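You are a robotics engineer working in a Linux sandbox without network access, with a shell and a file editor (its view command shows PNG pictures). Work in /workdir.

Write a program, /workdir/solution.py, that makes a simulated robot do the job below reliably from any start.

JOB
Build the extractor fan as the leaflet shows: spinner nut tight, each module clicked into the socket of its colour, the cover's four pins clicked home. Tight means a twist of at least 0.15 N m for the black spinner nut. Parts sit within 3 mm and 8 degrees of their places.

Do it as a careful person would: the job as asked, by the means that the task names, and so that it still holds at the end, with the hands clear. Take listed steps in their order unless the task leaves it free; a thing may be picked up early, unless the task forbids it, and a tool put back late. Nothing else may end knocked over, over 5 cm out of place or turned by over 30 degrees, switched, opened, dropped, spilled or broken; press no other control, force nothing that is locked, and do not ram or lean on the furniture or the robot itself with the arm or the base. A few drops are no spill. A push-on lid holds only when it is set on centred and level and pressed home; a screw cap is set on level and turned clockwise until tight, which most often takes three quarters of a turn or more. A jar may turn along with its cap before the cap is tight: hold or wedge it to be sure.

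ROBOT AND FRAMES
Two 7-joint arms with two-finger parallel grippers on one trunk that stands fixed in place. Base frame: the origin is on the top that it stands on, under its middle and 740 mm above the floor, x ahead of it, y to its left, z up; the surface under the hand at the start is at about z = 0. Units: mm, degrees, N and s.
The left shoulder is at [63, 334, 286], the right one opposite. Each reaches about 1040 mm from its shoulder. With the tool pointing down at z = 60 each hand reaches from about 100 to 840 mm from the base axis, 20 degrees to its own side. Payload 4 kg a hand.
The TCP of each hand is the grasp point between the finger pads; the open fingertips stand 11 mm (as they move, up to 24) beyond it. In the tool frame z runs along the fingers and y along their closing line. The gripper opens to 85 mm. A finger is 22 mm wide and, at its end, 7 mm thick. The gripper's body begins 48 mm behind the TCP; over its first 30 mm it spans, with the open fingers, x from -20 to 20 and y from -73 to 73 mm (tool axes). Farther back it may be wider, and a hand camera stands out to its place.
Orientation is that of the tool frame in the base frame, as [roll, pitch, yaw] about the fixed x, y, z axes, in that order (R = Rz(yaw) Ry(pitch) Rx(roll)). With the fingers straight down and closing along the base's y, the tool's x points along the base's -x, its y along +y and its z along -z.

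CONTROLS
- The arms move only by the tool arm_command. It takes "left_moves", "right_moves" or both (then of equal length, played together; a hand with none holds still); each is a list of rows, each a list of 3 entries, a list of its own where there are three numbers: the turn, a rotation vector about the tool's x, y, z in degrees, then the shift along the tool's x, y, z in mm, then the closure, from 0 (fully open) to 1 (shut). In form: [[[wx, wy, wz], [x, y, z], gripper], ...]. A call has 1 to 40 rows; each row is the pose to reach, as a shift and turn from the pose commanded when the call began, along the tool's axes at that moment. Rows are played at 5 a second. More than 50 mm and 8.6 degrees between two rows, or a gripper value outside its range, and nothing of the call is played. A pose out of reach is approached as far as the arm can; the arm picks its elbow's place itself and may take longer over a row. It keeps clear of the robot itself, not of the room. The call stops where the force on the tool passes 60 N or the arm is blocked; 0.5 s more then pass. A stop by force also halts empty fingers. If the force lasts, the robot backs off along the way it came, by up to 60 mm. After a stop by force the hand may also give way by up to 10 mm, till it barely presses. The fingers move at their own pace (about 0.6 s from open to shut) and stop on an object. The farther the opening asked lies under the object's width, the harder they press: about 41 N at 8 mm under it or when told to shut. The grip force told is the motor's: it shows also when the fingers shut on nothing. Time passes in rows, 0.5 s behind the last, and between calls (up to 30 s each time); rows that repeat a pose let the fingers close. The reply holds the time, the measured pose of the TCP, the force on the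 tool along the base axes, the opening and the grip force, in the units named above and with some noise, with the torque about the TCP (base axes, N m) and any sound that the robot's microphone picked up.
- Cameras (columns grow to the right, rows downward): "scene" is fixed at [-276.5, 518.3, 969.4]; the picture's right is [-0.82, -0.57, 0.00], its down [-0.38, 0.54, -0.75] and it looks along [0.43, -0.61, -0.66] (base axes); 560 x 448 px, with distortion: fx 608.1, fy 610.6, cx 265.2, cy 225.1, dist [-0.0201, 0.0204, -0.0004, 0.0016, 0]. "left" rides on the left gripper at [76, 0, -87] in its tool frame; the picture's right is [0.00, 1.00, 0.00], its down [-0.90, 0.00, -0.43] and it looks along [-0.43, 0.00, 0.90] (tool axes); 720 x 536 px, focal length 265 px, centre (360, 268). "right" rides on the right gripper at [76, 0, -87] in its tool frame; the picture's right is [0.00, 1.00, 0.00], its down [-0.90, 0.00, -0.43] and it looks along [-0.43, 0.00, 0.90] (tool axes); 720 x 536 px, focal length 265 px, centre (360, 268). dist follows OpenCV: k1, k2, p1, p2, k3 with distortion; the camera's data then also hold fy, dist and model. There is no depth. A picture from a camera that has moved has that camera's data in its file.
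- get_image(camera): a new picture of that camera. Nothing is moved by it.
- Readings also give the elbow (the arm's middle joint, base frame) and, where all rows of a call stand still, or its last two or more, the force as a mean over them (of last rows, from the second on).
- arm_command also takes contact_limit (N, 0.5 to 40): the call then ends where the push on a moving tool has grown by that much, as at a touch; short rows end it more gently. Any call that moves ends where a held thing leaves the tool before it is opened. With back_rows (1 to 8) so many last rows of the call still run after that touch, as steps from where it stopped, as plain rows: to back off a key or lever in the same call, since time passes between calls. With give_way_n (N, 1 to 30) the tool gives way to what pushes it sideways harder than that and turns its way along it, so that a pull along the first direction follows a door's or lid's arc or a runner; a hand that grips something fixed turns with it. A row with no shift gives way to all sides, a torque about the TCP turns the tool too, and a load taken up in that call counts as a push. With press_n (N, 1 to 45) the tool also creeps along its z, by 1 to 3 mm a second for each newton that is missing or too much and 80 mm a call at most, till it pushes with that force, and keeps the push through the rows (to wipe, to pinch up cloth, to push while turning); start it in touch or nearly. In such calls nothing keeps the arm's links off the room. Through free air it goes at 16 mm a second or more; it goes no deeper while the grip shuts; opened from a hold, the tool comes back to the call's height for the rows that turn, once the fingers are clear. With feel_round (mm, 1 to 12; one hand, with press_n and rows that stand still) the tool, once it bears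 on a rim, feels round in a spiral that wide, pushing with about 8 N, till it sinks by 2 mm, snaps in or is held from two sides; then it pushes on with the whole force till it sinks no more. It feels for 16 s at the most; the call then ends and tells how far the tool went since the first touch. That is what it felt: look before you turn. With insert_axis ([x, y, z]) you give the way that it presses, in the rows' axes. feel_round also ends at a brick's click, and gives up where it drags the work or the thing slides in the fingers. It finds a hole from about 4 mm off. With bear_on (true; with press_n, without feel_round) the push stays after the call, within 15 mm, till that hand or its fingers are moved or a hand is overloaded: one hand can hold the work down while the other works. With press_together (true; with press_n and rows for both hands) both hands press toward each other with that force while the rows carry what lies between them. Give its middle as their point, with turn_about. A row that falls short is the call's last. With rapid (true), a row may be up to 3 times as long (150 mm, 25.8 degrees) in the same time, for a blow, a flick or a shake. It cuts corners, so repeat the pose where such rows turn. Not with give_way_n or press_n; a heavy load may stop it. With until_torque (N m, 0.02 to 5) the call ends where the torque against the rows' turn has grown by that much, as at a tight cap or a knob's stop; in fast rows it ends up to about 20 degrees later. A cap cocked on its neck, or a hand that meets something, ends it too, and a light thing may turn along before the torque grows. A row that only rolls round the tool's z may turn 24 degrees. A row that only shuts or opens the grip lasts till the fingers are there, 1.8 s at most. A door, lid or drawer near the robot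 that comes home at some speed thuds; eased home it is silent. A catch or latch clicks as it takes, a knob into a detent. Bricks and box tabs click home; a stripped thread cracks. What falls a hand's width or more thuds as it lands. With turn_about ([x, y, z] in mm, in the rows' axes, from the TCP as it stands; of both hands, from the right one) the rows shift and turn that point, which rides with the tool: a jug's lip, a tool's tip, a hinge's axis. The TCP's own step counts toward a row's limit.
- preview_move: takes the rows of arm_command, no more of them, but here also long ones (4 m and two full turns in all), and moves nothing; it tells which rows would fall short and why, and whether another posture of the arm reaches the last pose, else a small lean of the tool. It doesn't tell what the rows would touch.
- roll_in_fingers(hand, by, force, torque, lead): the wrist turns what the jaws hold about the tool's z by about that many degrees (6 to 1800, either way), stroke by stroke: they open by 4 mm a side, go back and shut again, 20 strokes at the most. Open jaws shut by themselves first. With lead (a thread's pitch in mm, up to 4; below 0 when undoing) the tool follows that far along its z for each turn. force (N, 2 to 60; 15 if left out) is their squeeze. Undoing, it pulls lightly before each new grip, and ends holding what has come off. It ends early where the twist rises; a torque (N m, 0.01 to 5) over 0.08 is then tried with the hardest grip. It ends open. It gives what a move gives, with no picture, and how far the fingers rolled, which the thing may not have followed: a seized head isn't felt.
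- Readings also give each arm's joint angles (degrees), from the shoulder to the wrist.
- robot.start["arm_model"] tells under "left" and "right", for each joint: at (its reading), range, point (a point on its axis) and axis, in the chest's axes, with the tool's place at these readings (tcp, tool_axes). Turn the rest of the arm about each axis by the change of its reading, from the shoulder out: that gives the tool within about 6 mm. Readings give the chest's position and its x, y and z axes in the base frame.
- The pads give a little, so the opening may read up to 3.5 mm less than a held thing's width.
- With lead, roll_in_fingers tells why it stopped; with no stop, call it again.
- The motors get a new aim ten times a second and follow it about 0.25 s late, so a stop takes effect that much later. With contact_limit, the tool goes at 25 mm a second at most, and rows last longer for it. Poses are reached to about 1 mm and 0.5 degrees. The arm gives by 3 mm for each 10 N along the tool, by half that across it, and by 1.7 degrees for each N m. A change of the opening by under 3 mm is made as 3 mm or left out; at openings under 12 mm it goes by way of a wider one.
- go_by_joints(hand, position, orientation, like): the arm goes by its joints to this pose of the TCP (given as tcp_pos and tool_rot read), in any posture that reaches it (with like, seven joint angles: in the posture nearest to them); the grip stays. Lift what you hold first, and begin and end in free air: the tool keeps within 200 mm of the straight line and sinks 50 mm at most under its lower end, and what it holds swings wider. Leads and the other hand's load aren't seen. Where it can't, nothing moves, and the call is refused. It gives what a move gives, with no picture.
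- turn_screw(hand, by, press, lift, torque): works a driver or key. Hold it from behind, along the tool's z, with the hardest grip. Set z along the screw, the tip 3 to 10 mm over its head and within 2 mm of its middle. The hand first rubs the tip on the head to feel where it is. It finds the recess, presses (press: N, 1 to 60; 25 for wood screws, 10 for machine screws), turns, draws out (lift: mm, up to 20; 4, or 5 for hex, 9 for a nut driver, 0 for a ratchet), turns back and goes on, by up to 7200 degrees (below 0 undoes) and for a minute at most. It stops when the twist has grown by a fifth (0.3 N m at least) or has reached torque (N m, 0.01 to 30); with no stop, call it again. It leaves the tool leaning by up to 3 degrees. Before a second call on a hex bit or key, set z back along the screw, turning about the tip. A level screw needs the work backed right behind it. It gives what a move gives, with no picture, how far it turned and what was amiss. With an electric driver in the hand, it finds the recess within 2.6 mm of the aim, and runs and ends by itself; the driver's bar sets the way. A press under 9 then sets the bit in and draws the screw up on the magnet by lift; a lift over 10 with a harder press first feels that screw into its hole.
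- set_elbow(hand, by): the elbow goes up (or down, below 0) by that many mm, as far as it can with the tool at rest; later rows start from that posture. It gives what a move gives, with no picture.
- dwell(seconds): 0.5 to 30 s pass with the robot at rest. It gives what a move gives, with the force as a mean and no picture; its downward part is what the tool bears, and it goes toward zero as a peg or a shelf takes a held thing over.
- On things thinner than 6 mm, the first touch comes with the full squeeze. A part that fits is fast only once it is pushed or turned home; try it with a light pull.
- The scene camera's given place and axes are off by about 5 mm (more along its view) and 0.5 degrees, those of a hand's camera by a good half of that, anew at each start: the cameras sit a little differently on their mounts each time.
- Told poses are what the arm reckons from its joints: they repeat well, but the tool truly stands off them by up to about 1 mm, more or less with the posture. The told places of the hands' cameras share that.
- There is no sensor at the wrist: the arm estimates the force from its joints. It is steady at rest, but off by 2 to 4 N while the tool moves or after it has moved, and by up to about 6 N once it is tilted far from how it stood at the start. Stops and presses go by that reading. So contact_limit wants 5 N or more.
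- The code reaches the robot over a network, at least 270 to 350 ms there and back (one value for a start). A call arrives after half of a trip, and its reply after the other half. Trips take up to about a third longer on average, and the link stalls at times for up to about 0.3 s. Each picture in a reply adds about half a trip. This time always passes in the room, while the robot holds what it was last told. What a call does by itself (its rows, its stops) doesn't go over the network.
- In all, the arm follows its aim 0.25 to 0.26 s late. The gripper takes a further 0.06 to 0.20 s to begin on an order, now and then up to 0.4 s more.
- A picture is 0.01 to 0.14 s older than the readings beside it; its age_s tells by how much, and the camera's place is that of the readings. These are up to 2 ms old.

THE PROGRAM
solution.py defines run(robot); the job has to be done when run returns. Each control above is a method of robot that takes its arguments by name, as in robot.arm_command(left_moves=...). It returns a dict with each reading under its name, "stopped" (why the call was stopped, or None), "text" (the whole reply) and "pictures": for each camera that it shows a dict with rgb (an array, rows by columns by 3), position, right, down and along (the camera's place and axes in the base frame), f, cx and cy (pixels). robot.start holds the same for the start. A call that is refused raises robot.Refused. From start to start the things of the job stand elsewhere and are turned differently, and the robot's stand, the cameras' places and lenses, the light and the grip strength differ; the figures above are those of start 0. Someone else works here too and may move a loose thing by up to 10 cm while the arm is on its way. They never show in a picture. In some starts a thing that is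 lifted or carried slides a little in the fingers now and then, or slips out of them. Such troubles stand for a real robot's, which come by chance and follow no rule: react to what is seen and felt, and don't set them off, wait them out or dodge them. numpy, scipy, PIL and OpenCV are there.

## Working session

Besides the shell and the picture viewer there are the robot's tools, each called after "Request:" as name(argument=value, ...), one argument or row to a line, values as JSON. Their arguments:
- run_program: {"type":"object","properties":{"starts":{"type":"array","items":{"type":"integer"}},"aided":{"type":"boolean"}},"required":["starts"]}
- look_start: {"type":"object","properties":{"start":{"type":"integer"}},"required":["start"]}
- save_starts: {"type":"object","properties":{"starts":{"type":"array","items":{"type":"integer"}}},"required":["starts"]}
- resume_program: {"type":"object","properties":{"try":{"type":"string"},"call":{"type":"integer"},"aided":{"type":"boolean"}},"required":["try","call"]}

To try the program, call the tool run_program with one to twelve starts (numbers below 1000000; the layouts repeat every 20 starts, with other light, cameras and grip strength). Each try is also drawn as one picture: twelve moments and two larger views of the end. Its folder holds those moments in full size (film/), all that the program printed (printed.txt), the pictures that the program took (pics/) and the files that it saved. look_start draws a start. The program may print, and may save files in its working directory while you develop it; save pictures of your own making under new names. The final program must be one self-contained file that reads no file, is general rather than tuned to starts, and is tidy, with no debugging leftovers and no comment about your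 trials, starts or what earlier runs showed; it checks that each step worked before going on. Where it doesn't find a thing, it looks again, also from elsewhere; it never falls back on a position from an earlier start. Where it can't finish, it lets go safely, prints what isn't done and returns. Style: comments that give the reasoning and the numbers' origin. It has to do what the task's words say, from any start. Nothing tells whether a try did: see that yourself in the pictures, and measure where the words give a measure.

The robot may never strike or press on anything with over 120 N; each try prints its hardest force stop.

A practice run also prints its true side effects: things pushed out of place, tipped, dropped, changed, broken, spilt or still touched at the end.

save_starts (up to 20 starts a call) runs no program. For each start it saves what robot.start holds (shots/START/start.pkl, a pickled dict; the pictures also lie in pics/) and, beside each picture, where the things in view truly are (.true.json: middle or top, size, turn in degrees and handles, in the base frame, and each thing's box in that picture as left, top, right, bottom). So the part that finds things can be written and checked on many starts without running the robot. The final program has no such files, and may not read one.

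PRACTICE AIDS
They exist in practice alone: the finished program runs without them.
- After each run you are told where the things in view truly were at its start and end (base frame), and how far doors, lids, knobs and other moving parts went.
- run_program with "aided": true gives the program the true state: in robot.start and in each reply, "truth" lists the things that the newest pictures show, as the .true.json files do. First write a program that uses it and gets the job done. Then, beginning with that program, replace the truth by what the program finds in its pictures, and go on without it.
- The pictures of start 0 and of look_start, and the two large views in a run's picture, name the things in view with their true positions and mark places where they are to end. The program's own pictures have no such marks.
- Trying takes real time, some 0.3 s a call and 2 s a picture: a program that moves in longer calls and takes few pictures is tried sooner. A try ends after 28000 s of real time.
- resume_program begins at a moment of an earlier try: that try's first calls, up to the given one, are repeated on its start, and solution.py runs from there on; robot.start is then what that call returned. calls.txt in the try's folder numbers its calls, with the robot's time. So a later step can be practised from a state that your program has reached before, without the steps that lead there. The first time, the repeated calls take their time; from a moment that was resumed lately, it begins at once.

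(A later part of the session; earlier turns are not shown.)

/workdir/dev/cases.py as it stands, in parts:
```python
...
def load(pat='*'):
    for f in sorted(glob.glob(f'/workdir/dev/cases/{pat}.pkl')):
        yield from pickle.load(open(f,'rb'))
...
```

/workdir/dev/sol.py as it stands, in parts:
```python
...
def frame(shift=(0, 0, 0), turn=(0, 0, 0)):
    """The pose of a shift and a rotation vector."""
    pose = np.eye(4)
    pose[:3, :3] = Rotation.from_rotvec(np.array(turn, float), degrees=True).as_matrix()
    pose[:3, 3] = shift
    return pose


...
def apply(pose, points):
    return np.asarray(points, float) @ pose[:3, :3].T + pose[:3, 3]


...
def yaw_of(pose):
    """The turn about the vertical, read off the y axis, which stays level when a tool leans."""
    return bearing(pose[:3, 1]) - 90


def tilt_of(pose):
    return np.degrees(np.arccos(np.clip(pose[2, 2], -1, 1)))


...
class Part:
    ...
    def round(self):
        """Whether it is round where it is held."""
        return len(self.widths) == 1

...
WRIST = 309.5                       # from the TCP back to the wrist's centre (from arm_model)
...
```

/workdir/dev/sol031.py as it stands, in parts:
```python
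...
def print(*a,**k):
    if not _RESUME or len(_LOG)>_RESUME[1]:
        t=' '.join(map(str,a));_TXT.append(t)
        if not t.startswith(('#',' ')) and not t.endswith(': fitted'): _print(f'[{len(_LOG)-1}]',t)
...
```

```bash
cd /workdir; cat src/1_geometry.py src/2_kit.py; cat dev/build.sh; cat dev/exp_drop.py; cat dev/p.sh
```

```text
"""Builds the extractor fan: motor, impeller, nut, four modules, cover, four pins.

Every part is found by its colour, measured by fitting its outline to the hand cameras' pictures,
measured again in the fingers just over its place, and set in by touch. Lengths are in mm, angles
in degrees; a pose is a 4 x 4 matrix in the base frame unless said otherwise.
"""
from contextlib import suppress
from dataclasses import dataclass, replace
from itertools import product

import cv2
import numpy as np
from numpy.linalg import inv, norm
from scipy.spatial import ConvexHull
from scipy.spatial.transform import Rotation


class Setback(Exception):
    """A step didn't work out; it may be tried again."""


# ------------------------------------------------------------------------------------- geometry

def frame(shift=(0, 0, 0), turn=(0, 0, 0)):
    """The pose of a shift and a rotation vector."""
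    pose = np.eye(4)
    pose[:3, :3] = Rotation.from_rotvec(np.array(turn, float), degrees=True).as_matrix()
    pose[:3, 3] = shift
    return pose


def turn_of(pose):
    return Rotation.from_matrix(pose[:3, :3]).as_rotvec(degrees=True)


def apply(pose, points):
    return np.asarray(points, float) @ pose[:3, :3].T + pose[:3, 3]


def spun(pose, angle):
    """The pose turned about its own z."""
    return pose @ frame(turn=(0, 0, angle))


def raised(pose, height):
    return frame((0, 0, height)) @ pose


def bearing(vector):
    return np.degrees(np.arctan2(vector[1], vector[0]))


def yaw_of(pose):
    """The turn about the vertical, read off the y axis, which stays level when a tool leans."""
    return bearing(pose[:3, 1]) - 90


def tilt_of(pose):
    return np.degrees(np.arccos(np.clip(pose[2, 2], -1, 1)))


def wrap(angle, period=360):
    return (angle + period / 2) % period - period / 2


def near(pose, other, distance, angle):
    between = inv(pose) @ other
    return norm(between[:3, 3]) < distance and norm(turn_of(between)) < angle


def ramp(value, low, high):
    return np.clip((value - low) / (high - low), 0, 1)


def box(length, width, bottom, top, bevel=0.0):
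    return np.array([(i * (length / 2 - a), j * (width / 2 - b), z)
                     for i, j in product((-1, 1), repeat=2)
                     for a, b, c in ((0, bevel, bevel), (bevel, 0, bevel), (bevel, bevel, 0))
                     for z in (bottom + c, top - c)])


def lathe(profile, at=(0, 0), sides=24):
    """The corners of a round body, from (radius, height) pairs."""
    return np.array([(at[0] + r * np.cos(a), at[1] + r * np.sin(a), z) for r, z in profile
                     for a in np.arange(sides) * 2 * np.pi / sides])


def disc(radius, height, at=(0, 0)):
    """A thin disc, to stand for a hole or for the sheen on a flat top."""
    return lathe([(radius, height), (radius, height + 0.05)], at)


class Shape:
    """A body made of convex pieces, each given as (stuff, corners)."""

    def __init__(self, pieces):
        self.stuff = np.array([stuff for stuff, _ in pieces])
        self.corners = np.vstack([corners for _, corners in pieces])
        planes, edges, owner, self.first = [], [], [], []
        for piece, (_, corners) in enumerate(pieces):
            hull = ConvexHull(corners)
            self.first.append(sum(map(len, planes)))
            planes.append(np.unique(hull.equations.round(5), axis=0))
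            for face, side in product(range(len(hull.simplices)), range(3)):
                other = hull.neighbors[face, side]
                normals = hull.equations[[face, other], :3]
                if face < other and norm(normals[0] - normals[1]) > 1e-4:
                    edges.append([*corners[np.delete(hull.simplices[face], side)], *normals])
                    owner.append(piece)
        self.planes, self.edges, self.owner = np.vstack(planes), np.array(edges), np.array(owner)

    def gap(self, points):
        """How near the nearest of the points comes (a lower bound; below 0 inside)."""
        beyond = points @ self.planes[:, :3].T + self.planes[:, 3]
        return np.maximum.reduceat(beyond, self.first, axis=1).min()

    def cast(self, eye, points):
        """For the rays from eye to points: the share of the way to the first hit, and its stuff."""
        rate = (points - eye) @ self.planes[:, :3].T
        rate[abs(rate) < 1e-9] = 1e-9
        way = -(self.planes[:, :3] @ eye + self.planes[:, 3]) / rate
        enter = np.maximum.reduceat(np.where(rate < 0, way, 0), self.first, axis=1)
        leave = np.minimum.reduceat(np.where(rate > 0, way, np.inf), self.first, axis=1)
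        enter[enter >= leave] = np.inf
        return enter.min(1), self.stuff[enter.argmin(1)]

    def outline(self, eye, spacing):
        """Points on the pieces' silhouettes, spacing radians apart, with outward normals and stuff."""
        a, b, one, other = self.edges.transpose(1, 0, 2)
        rim = (((eye - a) * one).sum(1) > 0) != (((eye - a) * other).sum(1) > 0)
        a, b, away, owner = a[rim], b[rim], (one + other)[rim], self.owner[rim]
        out = np.cross(b - a, a - eye)
        size = np.maximum(norm(out, axis=1), 1e-9)
        out *= (np.sign((out * away).sum(1)) / size)[:, None]
        span = size / ((a - eye) ** 2).sum(1)
        stops = np.arange(spacing / 2, span.sum() - 1e-9, spacing)
        edge = np.searchsorted(span.cumsum(), stops)
        share = (span.cumsum()[edge] - stops) / span[edge]
        return a[edge] + share[:, None] * (b - a)[edge], out[edge], self.stuff[owner[edge]]


# -------------------------------------------------------------------------------------- the kit
# The sizes were measured on the parts from several camera views. The housing's frame lies in the
# middle of its plate's top; a part's frame lies in the middle of its foot.

SOCKETS = {'red': (-58, -56), 'green': (58, -56), 'orange': (-58, 56), 'blue': (58, 56)}
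POSTS = [(66, 0), (0, 66), (-66, 0), (0, -66)]
PLATE_HEIGHT = 44       # of the plate's top over the work board, on its two blocks
SOCKET_HEIGHT = 7.4
POST_RADIUS, POST_HEIGHT = 7.5, 36
COVER_TOP = 42
BUILT_HEIGHT = 61       # nothing stands higher over the plate than a pin that is not yet pressed
THREAD_PITCH = 1.25


def housing_shape():
    ring = lathe([(1, 0)], sides=16)
    duct, edge = 46 * ring, 80 * ring / abs(ring).max(1, keepdims=True)
    pieces = [('plain', np.array([rim[j] + (0, 0, z) for rim in (duct, edge) for j in (k - 1, k)
                                  for z in (-3, 0)])) for k in range(16)]       # the plate
    pieces += [('plain', box(43, 43, -43, -26))]                                # the motor's seat
    pieces += [('plain', box(124, 26, -PLATE_HEIGHT, -3) + (0, y, 0)) for y in (-67, 67)]
    wall = [(23.7, 29.6, 0), (23.7, 29.6, SOCKET_HEIGHT), (20.6, 26.6, SOCKET_HEIGHT),
            (19, 25, 6.6), (19, 25, 0)]
    signs = [(1, 1), (-1, 1), (-1, -1), (1, -1), (1, 1)]
    for (colour, (x, y)), side in product(SOCKETS.items(), range(4)):
        pieces.append((colour, np.array([(x + i * length / 2, y + j * width / 2, z)
                                         for length, width, z in wall for i, j in signs[side:side + 2]])))
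    pieces += [('plain', lathe([(POST_RADIUS, 0), (POST_RADIUS, POST_HEIGHT)], post, 12)) for post in POSTS]
    return Shape(pieces)


def impeller_shape():
    rim = [(14, 7), (36.8, 13.7), (38.8, 13.4), (40.3, 11.7), (43.1, 0.5)]
    blade = apply(frame((0, 0, 5.9), (17.5, 0, 0)),
                  [(r, side * half, z) for r, half in rim for side in (-1, 1) for z in (-0.8, 0.8)])
    return Shape([('teal', lathe([(16, 0), (16, 23)])), ('hole', disc(4.25, 23))]
                 + [('teal', apply(frame(turn=(0, 0, 30 + 60 * k)), blade)) for k in range(6)])


HOUSING = housing_shape()
IMPELLER = impeller_shape()
MOTOR = Shape([('black', box(36, 36, 0, 20, 0.3)), ('orange', lathe([(16.3, 20), (16.3, 29)])),
               ('steel', lathe([(10.1, 29), (10.1, 33)])),
               ('steel', lathe([(4, 33), (4, 64.5), (3, 65.5)], sides=12))])
NUT = Shape([('black', lathe([(13, 0), (13, 11.5), (9, 16)])), ('sheen', disc(9, 16))])
COVER = Shape([('white', box(167.2, 167.2, 0, COVER_TOP)), ('plain', lathe([(17, COVER_TOP), (17, 57)]))]
              + [('hole', disc(4, COVER_TOP, post)) for post in POSTS])
PIN = Shape([('grey', lathe([(9, 18), (9, 26.2), (7.3, 28)])),
             ('grey', lathe([(1.8, 0), (3, 3), (3, 18)], sides=12))])
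RACK = Shape([('plain', box(175, 26, 0, 19.7))])
PIN_IN_RACK = Shape([('grey', lathe([(9, 18), (9, 26.2), (7.3, 28)])), ('plain', lathe([(14, 0), (14, 18)]))])


@dataclass(eq=False)
class Part:
    name: str
    shape: Shape
    patches: list       # what it is searched by, as (colour, radius, height); its own colour first
    period: float       # it looks the same after this turn; 0 if round
    grip: float         # the fingertips' height over its foot when it is held from above
    waist: float        # where they cross its axis when it is held aslant, having fallen over
    widths: tuple       # its width there: one if round, else along its y and its x
    home: tuple         # its place in the housing's frame
    entry: float        # so far over its place it meets what guides it
    loose: float = 0    # so far over its place it stops until it is screwed or pressed home
    pose: np.ndarray = None     # where it was last seen
    upset: bool = False         # it has been handled, so it needn't stand on the board any more
    clicked: bool = False
    seat: np.ndarray = None     # once it is fitted: its pose in the housing's frame

    @property
    def colour(self):
        return self.patches[0][0]

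    @property
    def height(self):
        return self.shape.corners[:, 2].max()

    @property
    def middle(self):
        return 0, 0, self.patches[0][2]

    @property
    def round(self):
        """Whether it is round where it is held."""
        return len(self.widths) == 1

    @property
    def fallen(self):
        return tilt_of(self.pose) > 25

    def goes_in(self, held):
        """Whether it can be set in as it is held. A pin can't be stood up first, so it goes in aslant."""
        return not self.fallen or (self.shape is PIN and abs(lean_against(held)) < 60)


def kit():
    """The parts in the leaflet's order."""
    parts = [Part('motor', MOTOR, [('orange', 20, 26), ('steel', 10, 33)], 90, 36.5, 50, (8,),
                  (0, 0, -40), 14),
             Part('impeller', IMPELLER, [('teal', 34, 10)], 60, 14, 18, (32,), (0, 0, -7), 33),
             Part('nut', NUT, [('black', 13, 10), ('steel', 13, 10)], 0, 2.6, 7, (26,), (0, 0, 16), 10, 7)]
    parts += [Part(f'{colour} module', Shape([(colour, box(18, 24, 0, 26, 0.6))]), [(colour, 14, 15)],
                   180, 12, 15, (24, 18), (*at, 0), SOCKET_HEIGHT, 6.3) for colour, at in SOCKETS.items()]
    parts += [Part('cover', COVER, [('white', 83, COVER_TOP)], 180, 44.5, 52, (34,), (0, 0, -3), 39)]
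    parts += [Part(f'pin {number}', PIN, [('grey', 9, 24)], 0, 19.5, 21, (18,), (*post, 23), 16, 10)
              for number, post in enumerate(POSTS, 1)]
    return parts


#!/bin/bash
# build.sh [clean | RUNDIR CALL]
cd /workdir; cat src/[1-9]_*.py > dev/sol.py; cp dev/sol.py solution.py
if [ "$1" != clean ]; then cat dev/hook.py >> solution.py
 if [ -n "$2" ]; then echo "_RESUME=('$1',$2)" >> solution.py; else echo "_RESUME=None" >> solution.py; fi; fi
python -c "import solution" && wc -l solution.py
import random,os
def _build(self):
    for k in range(99):
        try: os.mkdir(f'/tmp/plans/{k}');break
        except FileExistsError: pass
    if _RESUME: k=int(open(f'/workdir/runs/{_RESUME[0]}/plan.txt').read())
    open('plan.txt','w').write(str(k));random.seed(k+_SEED);plan=_PLANS[k%len(_PLANS)];print('plan',plan)
    self.persist('survey',lambda attempt:self.survey())
    P={p.name.split()[0] if p.shape is not PIN else p.name[-1]:p for p in self.parts}
    first,drops={'A':(['motor','impeller'],['red','green','orange','blue']),'B':(['cover'],list('1234')),'C':([],['motor','impeller','nut','cover'])}[plan]
    for n in first+drops:
        part=P[n]
        if n in drops: _DROP[part.name]=random.choice([random.randint(2,7),random.randint(4,20)])
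        ok=self.persist(part.name,lambda attempt:self.fit_part(part,attempt%2==0))
        print(f'{part.name}: fitted' if ok else f'{part.name}: FAILED')
        _DROP.clear()
        if not ok:
            if n in('motor','impeller','cover'): break
            try: self.recover()
            except Setback: pass
Job.build=_build
ATTEMPTS=8
#!/bin/bash
# p.sh run start from to [width]
awk -v a=$3 -v b=$4 '/^#/{k=substr($1,2)+0} k>=a && k<=b' /workdir/runs/$(printf %03d $((10#$1)))_start$2/log.txt | sed 's/ q\[[^]]*\]//; s/move<travel<//; s/<fit_part//; s/stopped in row [0-9]* ([a-z]* hand): //; s/[a-z]* hand out of reach, approached as far as the arm can/OOR/; s/ F\[[^]]*\]//; s/^#\([0-9]*\) [0-9.]* /#\1 /; s/  */ /g' | uniq | cut -c1-${5:-150}
```

```bash
cd /workdir; for s in 90 93 97 99; do echo "== $s"; cat runs/045_start$s/printed.txt | cut -c1-140 | head -50; done
```

```text
== 90
[0] plan B
[63] drop pin 1 at [ 228. -358.  169.]
[64] pin 1: the pin 1 slipped out of the fingers
[88] pin 1: the pin 1 has to be turned over first
[117] pin 1: the right hand did not arrive: it fell short
[145] pin 1: the right hand did not arrive: it fell short
[208] drop pin 2 at [ 239. -283.  168.]
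[209] pin 2: the pin 2 slipped out of the fingers
[254] drop pin 3 at [ 201. -354.  199.]
[264] lambda>
    ok=self.persist(part.name,lambda attempt:self.fit_part(part,attempt%2==0))
                                             ~~~~~~~~~~~~~^^^^^^^^^^^^^^^^^^^
  File "solution.py", line 1585, in _fit_part
    _CUR.append(part.name.split()[0]);return _fp(self,part,*a)
                                             ~~~^^^^^^^^^^^^^^
  File "solution.py", line 1430, in fit_part
    hand = None if part.clicked else self.bring(part, afresh)
                                     ~~~~~~~~~~^^^^^^^^^^^^^^
  File "solution.py", line 1418, in bring
    self.set_in(hand)
    ~~~~~~~~~~~^^^^^^
  File "solution.py", line 1274, in set_in
    self.check_load(hand, view)
    ~~~~~~~~~~~~~~~^^^^^^^^^^^^
  File "solution.py", line 1246, in check_load
    twist = 0 if not part.period else 5 if part.round else 1
                     ^^^^^^^^^^^
AttributeError: 'NoneType' object has no attribute 'period'

[264] real 959 cpu 52 fitted 3
== 93
[0] plan B
[41] cover: the cover is no longer where it was seen
[79] drop pin 1 at [ 204. -396.  146.]
[80] pin 1: the pin 1 slipped out of the fingers
[147] drop pin 2 at [ 222. -354.  169.]
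[148] pin 2: the pin 2 slipped out of the fingers
[159] pin 2: the right hand did not arrive: it fell short
[183] pin 2: the right hand did not arrive: stopped in row 8 (right hand): the arm was blocked (arm near the robot's body); the commanded po
[192] pin 2: the pin 2 cannot be seen from enough sides
[205] pin 2: the right hand did not arrive: it fell short
[218] pin 2: the right hand did not arrive: it fell short
[238] pin 2: the housing was not found
[257] pin 2: the right hand did not arrive: it fell short
[275] pin 2: the right hand did not arrive: it fell short
[291] pin 2: the right hand did not arrive: it fell short
[313] pin 2: the pin 2 has to be turned over first
[315] pin 2: the right hand did not arrive: it fell short
[315] pin 2: FAILED
[315] real 993 cpu 66 fitted 2
== 97
[0] plan B
[60] drop pin 1 at [ 253. -360.  170.]
[61] pin 1: the pin 1 slipped out of the fingers
[75] pin 1: the right hand did not arrive: it fell short
[103] pin 1: the right hand did not arrive: it fell short
[138] pin 1: the right hand did not arrive: it fell short
[163] pin 1: the right hand did not arrive: it fell short
[190] pin 1: the right hand met something on its way down
[214] pin 1: the right hand did not arrive: it fell short
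[242] pin 1: the right hand met something on its way down
[265] pin 1: the right hand met something on its way down
[291] pin 1: the right hand did not arrive: it fell short
[317] pin 1: the right hand met something on its way down
[336] pin 1: the right hand met something on its way down
[336] pin 1: FAILED
[336] real 1050 cpu 115 fitted 1
== 99
[0] plan B
[62] drop pin 1 at [ 330. -210.  170.]
[63] pin 1: the pin 1 slipped out of the fingers
[89] pin 1: the pin 1 has to be turned over first
[116] pin 1: the fingers met something over the pin 1
[142] pin 1: the right hand did not arrive: it fell short
[175] pin 1: the right hand did not arrive: it fell short
[221] pin 1: the pin 1 has to be turned over first
[224] pin 1: the pin 1 slipped out of the fingers
[253] pin 1: the pin 1 has to be turned over first
[277] pin 1: the right hand did not arrive: it fell short
[330] drop pin 2 at [ 250. -211.  170.]
[331] pin 2: the pin 2 slipped out of the fingers
[417] pin 2: the pin 2 was not found
[592] pin 2: the pin 2 cannot be seen from enough sides
[600] pin 2: the pin 2 cannot be seen from enough sides
[608] pin 2: the pin 2 cannot be seen from enough sides
[614] pin 2: the pin 2 cannot be seen from enough sides
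[620] pin 2: the pin 2 cannot be seen from enough sides
[626] pin 2: the pin 2 cannot be seen from enough sides
[632] pin 2: the pin 2 cannot be seen from enough sides
[638] pin 2: the pin 2 cannot be seen from enough sides
[644] pin 2: the pin 2 cannot be seen from enough sides
[650] pin 2: the pin 2 cannot be seen from enough sides
[650] pin 2: FAILED
[650] real 2043 cpu 225 fitted 2
```

```bash
cd /workdir; cat dev/hook.py; grep -n "fell short\|OOR\|out of reach\|blocked" runs/045_start93/log.txt | cut -c1-260 | head -20
```

```text
# ======== development only
import re as _re, pickle as _pk, time as _t, traceback as _tb, inspect as _in
_LOG=[];_CUR=[];_run=run;_fit=fit
def _load(d):
    import glob,os
    d='/workdir/runs/'+d;L=_pk.load(open(d+'/x_log.pkl','rb'))
    fs=iter([f for f in sorted(glob.glob(d+'/pics/*.png'),key=lambda f:int(os.path.basename(f).split('_')[0])) if not os.path.basename(f).startswith('000')])
    for m,kw,rep in L[1:]:
        for c,p in rep['pictures'].items():
            if 'file' not in p: p['file']=next(fs)
    return L
_print=print;_TXT=[]
def print(*a,**k):
    if not _RESUME or len(_LOG)>_RESUME[1]:
        t=' '.join(map(str,a));_TXT.append(t)
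        if not t.startswith(('#',' ')) and not t.endswith(': fitted'): _print(f'[{len(_LOG)-1}]',t)
class _Rec:
    def __init__(s,r):
        s.r=r;s.start=r.start;s.Refused=r.Refused;s.n=0;s.old=[]
        if _RESUME:
            s.old=_load(_RESUME[0])[:_RESUME[1]+1];s.start=s.old[0][2]
        _LOG.append(('start',{},s.start))
    def __getattr__(s,k):
        def f(**kw):
            if s.n+1<len(s.old):
                s.n+=1;m,_,rep=s.old[s.n];assert m==k,('diverged',s.n,m,k)
                for p in rep['pictures'].values(): p['rgb']=cv2.imread(p['file'])[...,::-1].copy()
                _LOG.append((k,kw,rep));return rep
            rep=_inject(s.r,k,kw);_LOG.append((k,kw,rep));s.n+=1
            if k!='get_image':
                a=kw.get('hand') or ('left' if 'left_moves' in kw else 'right')
                who=[x.function for x in _in.stack(0)[1:7] if x.function not in('play','call')]
                extra=' '.join(l for l in rep['text'].split('\n') if not l.startswith(('left_','right_','chest','time_s','left joints','right joints')))
                extra=_re.sub(r'(left|right) joints allow a turn.*?\]','',extra).strip()
                extra=_re.sub(r'stops so far.*? N','',extra).replace('the force on the tool changed by as much as was asked','touch').replace("; the commanded pose now lies on the row's line, as far along as the tool got",'')
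                print(f"#{s.n} {rep['time_s']} {a[0]} {'<'.join(who[:3])} {rep[a+'_tcp_pos']} y{wrap(rep[a+'_tool_rot'][2]+180):.0f} w{rep[a+'_grip_width']} F{rep[a+'_wrist_force']} q{[round(x) for x in rep[a+'_joint angles']]} {kw.get('contact_limit','')} {extra[:200]}")
            else:
                for t in rep.get('truth') or []:
                    if _CUR and _CUR[-1] in t['name'].split() and t.get('centre') and (_CUR[-1]!='pin' or t['centre'][2] not in(25,90)): print('      true',t['name'][:12],t['centre'],'yaw',t.get('yaw'),'tilt',t.get('tilt'))
            return rep
        return f
_DROP={};_JOB=[];_ji=Job.__init__
def _init(self,r): _JOB.append(self);_ji(self,r)
Job.__init__=_init
def _inject(r,k,kw):
    """recovery practice: open the fingers after so many carried rows"""
    if k=='arm_command' and len(kw)==1:
        (key,rows),=kw.items();h=_JOB[0].hands[key[0]=='r']
        if h.load and h.load.name in _DROP and rows[0][2]>0.99:
            left=_DROP[h.load.name];_DROP[h.load.name]-=len(rows)
            if left<len(rows):
                del _DROP[h.load.name];o=max(0,1-(h.width+10)/85)
                rep=r.arm_command(**{key:rows[:left]+[[a,b,o] for a,b,_ in (rows+rows[-1:]*4)[left:left+3]]})
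                rep=r.arm_command(**{key:[[[0,0,0],[0,0,0],1.0]]*5})
                print('drop',h.load.name,'at',np.round(rep[h.side+'_tcp_pos']))
                return {**rep,'stopped':'the held thing left the tool'}
    return getattr(r,k)(**kw)
def _name(sh):
    return next((k for k,v in globals().items() if v is sh),sh.stuff[0])
def fit(shape,pose,views,*a,**k):
    m=_fit(shape,pose,views,*a,**k);who=_in.stack(0)[1].function
    if who not in('recognise','make_out'):
        print(f"   fit {who} {_name(shape)} n{len(_LOG)-1} sup {m.support:.2f} shown {m.shown:.2f} at {m.pose[:3,3].round(1)} yaw {yaw_of(m.pose):.1f} tilt {tilt_of(m.pose):.1f} moved {(m.pose[:3,3]-pose[:3,3]).round(1)}",
              *([m.mount[:3,3].round(1),turn_of(m.mount).round(2)] if k.get('mount') else []))
    return m
_rec=Job.recognise
def _recognise(self,view,part,*a,**k):
    r=_rec(self,view,part,*a,**k)
    if r is not None: print(f"   recognised {part.name} n{len(_LOG)-1} at {r[:3,3].round(1)} yaw {yaw_of(r):.1f} tilt {tilt_of(r):.0f}")
    return r
Job.recognise=_recognise
_mo=Job.make_out
def _make_out(self,views,part,region):
    s,r=_mo(self,views,part,region)
    print(f"   made out {part.name} n{len(_LOG)-1} score {s:.2f}",*([] if r is None else [apply(r,(0,0,part.height/2)).round(1),f"tilt {tilt_of(r):.0f} axis {bearing(r[:3,2]):.0f}"]))
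    return s,r
Job.make_out=_make_out
_fp=Job.fit_part
def _fit_part(self,part,*a):
    _CUR.append(part.name.split()[0]);return _fp(self,part,*a)
Job.fit_part=_fit_part
def run(robot):
    t=_t.time();r=_Rec(robot)
    try: _run(r)
    except Exception: print(_tb.format_exc()[-900:])
    finally:
        _pk.dump([(k,kw,{**rep,'pictures':{c:{a:b for a,b in p.items() if a!='rgb'} for c,p in rep['pictures'].items()}}) for k,kw,rep in _LOG],open('x_log.pkl','wb'))
        print('real',round(_t.time()-t),'cpu',round(_t.process_time()),'fitted',sum(x.endswith(': fitted') for x in _TXT));open('log.txt','w').write('\n'.join(_TXT)+'\n')
5:#4 8.6 r raise_elbow<travel<look_at [387.3, -474.7, 298.3] y-0 w85.2 F[0.1, 0.1, 0.1] q[7, 8, 36, 101, -5, 73, -150]  right hand out of reach, approached as far as the arm can: row 1
11:#10 22.8 l raise_elbow<travel<look_at [389.8, 203.2, 279.8] y159 w85.2 F[0.1, -1.4, 0.6] q[43, 8, 26, 104, -4, 69, 5]  left hand out of reach, approached as far as the arm can: row 1
19:#21 46.2 r raise_elbow<travel<look_at [389.4, -629.3, 279.3] y138 w85.2 F[-0.2, -0.5, -0.5] q[-13, 23, 43, 88, -16, 75, 16]  right hand out of reach, approached as far as the arm can: row 1
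40:#33 74.2 r raise_elbow<travel<look_at [236.8, -391.3, 261.8] y161 w85.2 F[0.2, -0.3, -0.7] q[16, -17, 25, 128, 8, 68, -13]  right hand out of reach, approached as far as the arm can: row 1
48:#39 84.0 r raise_elbow<travel<take [290.0, -407.1, 190.9] y162 w48.0 F[-0.8, 1.3, -0.6] q[10, 0, 29, 131, 0, 49, 1]  right hand out of reach, approached as far as the arm can: row 1
55:#44 91.4 r raise_elbow<travel<look_at [330.7, -420.5, 163.4] y180 w48.0 F[0.1, 0.0, -0.3] q[7, 10, 30, 128, -7, 44, 28]  right hand out of reach, approached as far as the arm can: row 1
66:#52 103.3 r raise_elbow<travel<take [290.6, -407.2, 191.1] y162 w48.0 F[-1.2, 0.6, 0.4] q[7, 0, 26, 131, 0, 49, 1]  right hand out of reach, approached as far as the arm can: row 1
112:#85 166.0 r raise_elbow<travel<look_at [391.7, -750.2, 281.2] y128 w48.0 F[1.2, 0.0, -0.2] q[-39, 33, 23, 67, -12, 82, 9]  right hand out of reach, approached as far as the arm can: row 1
116:#91 175.8 r raise_elbow<travel<look_at [201.8, -405.2, 151.8] y94 w48.0 F[0.0, 0.6, -1.8] q[-31, 12, 27, 136, -20, 57, -13]  right hand out of reach, approached as far as the arm can: row 1
123:#99 207.5 r raise_elbow<travel<make_way [232.8, -335.3, 146.5] y64 w48.0 F[0.0, -0.8, -1.2] q[-160, -6, -171, 140, 16, 45, -139]  right hand out of reach, approached as far as the arm can: row 1
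198:#159 346.1 r move<travel<look_at [193.5, -414.3, 151.3] y-127 w0.0 F[-0.6, 0.0, -1.4] q[-128, -19, -67, 145, -28, 48, 136]  right hand out of reach, approached as far as the arm can: row 7 (row 7: joint 4 at its end (1 is at the shoulder); short by 6.0 mm 
199:pin 2: the right hand did not arrive: it fell short
218:#177 384.5 r raise_elbow<travel<look_at [120.6, -428.8, 204.0] y89 w0.0 F[0.2, -0.5, -1.1] q[-39, 1, 39, 134, -7, 70, -10]  right hand out of reach, approached as far as the arm can: row 1
225:#183 403.0 r move<travel<take [129.3, -378.1, 193.5] y122 w31.9 F[0.2, -0.7, -0.9] q[-23, -2, 25, 139, -3, 67, -9]  stops so far: 1 stopped in row 8 (right hand): the arm was blocked (arm near the robot's body); the commanded pose is now the measured one
226:pin 2: the right hand did not arrive: stopped in row 8 (right hand): the arm was blocked (arm near the robot's body); the commanded pose is now the measured one
235:#191 418.0 r raise_elbow<travel<look_at [120.4, -429.4, 203.2] y88 w31.9 F[-0.5, 0.6, -0.7] q[-39, 1, 39, 134, -7, 70, -9]  right hand out of reach, approached as far as the arm can: row 1 stops so far: 1
236:#192 421.5 r move<travel<look_at [137.0, -367.1, 171.3] y176 w31.9 F[0.1, -0.7, -1.8] q[-6, 10, 7, 138, 4, 64, 6]  right hand out of reach, approached as far as the arm can: row 13 (row 13: the arm would meet the robot's body; short by 3.0 mm and 3.0 degre
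246:#200 435.3 r raise_elbow<travel<look_at [120.2, -429.1, 202.8] y88 w31.9 F[-0.6, 1.2, -1.9] q[-38, 2, 40, 134, -7, 70, -10]  right hand out of reach, approached as far as the arm can: row 1 stops so far: 1
252:#205 451.6 r move<travel<take [134.3, -371.3, 168.2] y166 w31.9 F[-0.3, -1.3, -0.6] q[-9, 12, 11, 137, 2, 64, 6]  right hand out of reach, approached as far as the arm can: row 7 (row 7: the arm would meet the robot's body; short by 8.0 mm and 4.0 degrees)
253:pin 2: the right hand did not arrive: it fell short
```

```bash
cd /workdir; for s in 90 93 97 99; do echo "== $s"; grep -B1 "did not arrive" runs/045_start$s/log.txt | grep "^#" | sed 's/ F\[[^]]*\]//; s/right hand out of reach, approached as far as the arm can: //; s/(1 is at the shoulder)//; s/stops so far: [0-9]*//' | cut -c1-250; done; echo; grep -c "did not arrive" runs/044_start*/log.txt
```

```text
== 90
#117 280.4 r move<travel<take [292.6, -422.6, 148.7] y-175 w32.4 q[-112, 17, -89, 145, 24, 21, 10]  row 7 (row 7: joint 4 at its end ; short by 2.0 mm and 3.0 degrees)
#145 354.9 r move<travel<take [295.7, -424.4, 149.8] y-173 w32.4 q[-113, 23, -91, 145, 34, 22, 3]  row 8 (row 8: joint 4 at its end ; short by 2.0 mm and 6.0 degrees)
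== 93
#159 346.1 r move<travel<look_at [193.5, -414.3, 151.3] y-127 w0.0 q[-128, -19, -67, 145, -28, 48, 136]  row 7 (row 7: joint 4 at its end ; short by 6.0 mm and 6.0 degrees)
#183 403.0 r move<travel<take [129.3, -378.1, 193.5] y122 w31.9 q[-23, -2, 25, 139, -3, 67, -9]   stopped in row 8 (right hand): the arm was blocked (arm near the robot's body); the commanded pose is now the measured one
#205 451.6 r move<travel<take [134.3, -371.3, 168.2] y166 w31.9 q[-9, 12, 11, 137, 2, 64, 6]  row 7 (row 7: the arm would meet the robot's body; short by 8.0 mm and 4.0 degrees) 
#218 482.6 r move<travel<take [130.2, -377.8, 194.6] y122 w31.9 q[-20, -3, 27, 139, -3, 67, -10]  row 7 (row 7: the arm would meet the robot's body; short by 9.0 mm and 7.0 degrees) 
#257 560.5 r move<travel<take [130.4, -377.6, 195.3] y123 w31.9 q[-30, -2, 15, 138, -3, 67, -10]  row 7 (row 7: the arm would meet the robot's body; short by 9.0 mm and 7.0 degrees) 
#275 600.0 r move<travel<take [129.9, -378.4, 200.8] y119 w31.9 q[-32, -4, 10, 138, -2, 68, -17]  row 7 (row 7: the arm would meet the robot's body; short by 6.0 mm and 6.0 degrees) 
#291 637.0 r move<travel<take [130.9, -378.0, 198.1] y120 w31.9 q[-35, -2, 6, 138, -2, 68, -17]  row 7 (row 7: the arm would meet the robot's body; short by 6.0 mm and 6.0 degrees) 
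#315 693.1 r move<travel<set_down [213.5, -395.0, 148.5] y126 w18.0 q[-70, -4, -43, 145, -4, 38, -24]  row 14 (row 14: joint 4 at its end ; short by 3.0 mm and 2.0 degrees) 
== 97
#75 174.0 r move<travel<take [270.7, -324.0, 150.8] y-161 w31.9 q[-99, 20, -98, 145, 19, 30, 6]  row 8 (row 8: joint 4 at its end ; short by 2.0 mm and 7.0 degrees)
#103 244.5 r move<travel<take [269.2, -325.6, 197.9] y-155 w31.9 q[-133, -28, -57, 145, -46, 78, 132]  row 9 (row 9: joint 4 at its end ; short by 8.0 mm and 5.0 degrees)
#138 335.5 r move<travel<take [272.0, -327.5, 195.3] y-153 w31.9 q[-135, -24, -62, 145, -47, 75, 132]  row 10 (row 10: joint 4 at its end ; short by 9.0 mm and 5.0 degrees)
#163 402.5 r move<travel<take [269.2, -326.1, 198.2] y-155 w31.9 q[-133, -28, -56, 145, -46, 79, 132]  row 9 (row 9: joint 4 at its end ; short by 4.0 mm and 2.0 degrees)
#214 535.8 r move<travel<take [269.0, -326.1, 198.9] y-155 w31.9 q[-132, -29, -56, 145, -46, 79, 131]  row 9 (row 9: joint 4 at its end ; short by 9.0 mm and 5.0 degrees)
#291 731.7 r move<travel<take [269.2, -325.5, 198.5] y-155 w31.9 q[-133, -28, -57, 145, -46, 78, 131]  row 9 (row 9: joint 4 at its end ; short by 4.0 mm and 2.0 degrees)
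== 99
#142 329.7 r move<travel<take [300.4, -402.5, 149.6] y131 w31.6 q[-73, 18, -87, 145, 59, 42, -110]  row 8 (row 8: joint 4 at its end ; short by 1.0 mm and 3.0 degrees)
#175 411.0 r move<travel<take [298.3, -402.9, 149.1] y133 w31.6 q[-77, 16, -87, 145, 57, 38, -103]  row 8 (row 8: joint 4 at its end ; short by 2.0 mm and 6.0 degrees)
#277 666.9 r move<travel<look_at [294.4, -453.6, 149.5] y-160 w31.6 q[-92, 10, -33, 145, -50, 30, 124]  row 7 (row 7: joint 4 at its end ; short by 5.0 mm and 5.0 degrees)

runs/044_start76/log.txt:0
runs/044_start77/log.txt:0
runs/044_start78/log.txt:0
runs/044_start79/log.txt:0
runs/044_start80/log.txt:0
runs/044_start81/log.txt:0
runs/044_start82/log.txt:3
runs/044_start83/log.txt:0
runs/044_start84/log.txt:0
runs/044_start85/log.txt:1
runs/044_start86/log.txt:0
runs/044_start87/log.txt:0
```

```bash
cd /workdir; cat > dev/t40.py <<'EOF'
import pickle,sys,numpy as np
sys.path.insert(0,'dev')
from sol import *
for s,calls in ((90,[117,145]),(93,[159,183,205,315]),(97,[75,103]),(99,[142,277])):
    L=pickle.load(open(f'runs/045_start{s}/x_log.pkl','rb'))
    for c in calls:
        k,kw,rep=L[c];prev=L[c-1][2]
        p=frame(prev['right_tcp_pos']);p[:3,:3]=Rotation.from_euler('xyz',prev['right_tool_rot'],degrees=True).as_matrix()
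        sh=np.array([63,-334,286])
        ps=[p@frame(r[1],r[0]) for r in kw['right_moves']]
        print(s,c,'from',p[:3,3].round(),round(yaw_of(p)),'to',ps[-1][:3,3].round(),round(yaw_of(ps[-1])),'tilt',round(180-tilt_of(ps[-1])),'wrist',apply(ps[-1],(0,0,-WRIST)).round())
        print('    ',[int(norm(apply(q,(0,0,-WRIST))-sh)) for q in ps], [round(x) for x in prev['right_joint angles']])
EOF
python dev/t40.py; grep "true\|made out" runs/045_start93/log.txt | sed -n '1,200p' | awk 'NR%6==0' | cut -c1-120 | tail -22
```

```text
90 117 from [ 278. -414.  146.] -201 to [ 312. -434.  148.] -136 tilt 45 wrist [ 156. -587.  367.]
     [284, 272, 261, 249, 239, 230, 223, 218, 217, 219, 225, 235, 247, 263, 281, 281] [-66, 10, -49, 136, 12, 38, -14]
90 145 from [ 278. -414.  147.] -201 to [ 313. -434.  148.] -134 tilt 45 wrist [ 159. -590.  367.]
     [286, 274, 262, 251, 240, 231, 225, 220, 219, 222, 228, 238, 251, 267, 285, 285] [-59, 9, -41, 136, 9, 38, -9]
      true louvred fan  [369.0, -445.0, 38.0] yaw -90.0 tilt 0
   made out pin 1 n97 score 0.99 [ 200.  -399.9   23.4] tilt 1 axis -59
      true grey push pi [123.0, -368.0, 14.0] yaw -139.0 tilt 180
      true grey push pi [123.0, -368.0, 14.0] yaw -139.0 tilt 180
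      true grey push pi [123.0, -368.0, 14.0] yaw -139.0 tilt 180
      true grey push pi [123.0, -368.0, 14.0] yaw -139.0 tilt 180
      true grey push pi [123.0, -368.0, 14.0] yaw -139.0 tilt 180
      true grey push pi [123.0, -368.0, 14.0] yaw -139.0 tilt 180
      true grey push pi [123.0, -368.0, 14.0] yaw -139.0 tilt 180
      true grey push pi [123.0, -368.0, 14.0] yaw -139.0 tilt 180
      true grey push pi [123.0, -368.0, 14.0] yaw -139.0 tilt 180
      true grey push pi [123.0, -368.0, 14.0] yaw -139.0 tilt 180Traceback (most recent call last):
  File "/workdir/dev/t40.py", line 8, in <module>
    p=frame(prev['right_tcp_pos']);p[:3,:3]=Rotation.from_euler('xyz',prev['right_tool_rot'],degrees=True).as_matrix()
            ~~~~^^^^^^^^^^^^^^^^^
KeyError: 'right_tcp_pos'
```

```bash
cd /workdir; awk '/^#/{k=substr($1,2)+0} k>=328 && k<=600' runs/045_start99/log.txt | grep "made out\|true\|^pin\|^drop" | uniq | cut -c1-120 | awk '!/true/ || !s[$0]++' | head -60; sed -n '/^def spot_fallen/,/^def [a-z]/p' src/3_seeing.py
```

```text
drop pin 2 at [ 250. -211.  170.]
pin 2: the pin 2 slipped out of the fingers
      true grey push pi [316.0, -219.0, 101.0] yaw 98.0 tilt 90
   made out pin 2 n344 score 0.28 [ 270.9 -222.9   97.6] tilt 91 axis 3
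   made out pin 2 n371 score 0.35 [412.   -9.8  48.7] tilt 168 axis 66
   made out pin 2 n395 score 0.52 [413.6 -83.5  23. ] tilt 175 axis -154
   made out pin 2 n417 score 0.53 [412.8  -7.6  50.1] tilt 177 axis 42
pin 2: the pin 2 was not found
   made out pin 2 n444 score 0.57 [414.1  -6.   48.7] tilt 175 axis -120
   made out pin 2 n478 score 0.28 [ 190.2 -297.1   47.7] tilt 92 axis -26
   made out pin 2 n478 score 0.35 [ 343.1 -276.4   85.4] tilt 89 axis -92
   made out pin 2 n478 score 0.21 [ 264.5 -147.5   87.7] tilt 2 axis -66
   made out pin 2 n494 score 0.33 [ 293.8 -221.7  104. ] tilt 28 axis 91
   made out pin 2 n533 score 0.34 [ 262.1 -138.7   92.1] tilt 3 axis -93
   made out pin 2 n533 score 0.30 [ 230.  -237.5   98.4] tilt 86 axis -48
   made out pin 2 n533 score 0.26 [192.9 -25.   10.9] tilt 93 axis -171
   made out pin 2 n547 score 0.32 [ 261.6 -142.9  101.4] tilt 5 axis 0
   made out pin 2 n587 score 0.26 [ 513.6 -309.    12. ] tilt 2 axis -65
   made out pin 2 n587 score 0.30 [ 639.3 -184.     4.9] tilt 96 axis 93
   made out pin 2 n587 score 0.11 [180.7 -20.8  11.2] tilt 87 axis -14
pin 2: the pin 2 cannot be seen from enough sides
pin 2: the pin 2 cannot be seen from enough sides
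def spot_fallen(views, part, levels, region):
    """Rough poses at which a part may lie, any way up, where two views at least show a patch like it."""
    colour, radius, height = part.patches[0]
    spots = []
    for cue in [colour] + ['dark'] * (colour not in HUES):      # on grey or white, it has no other
        answers = np.array([np.sort([patches_in(view, cue, radius, level) for view in views], axis=0)[-2]
                            for level in levels])
        spots += [(*at, levels[plan_value(answers, at).argmax()])
                  for at in peaks(answers.max(0) * region, 0.02, 10)]
    rests = [(yaw, slant, 0) for slant in (0, 180) for yaw in np.arange(0, part.period or 1, 30)]
    if part.height > radius:
        rests += product(range(0, 360, 30), [90], (0, 90)[:len(part.widths)])
    return [frame(at, (0, 0, yaw)) @ spun(frame(turn=(0, slant, 0)), spin) @ frame((0, 0, -height))
            for at in spots for yaw, slant, spin in rests]


def lettering(views, part, pose):
```

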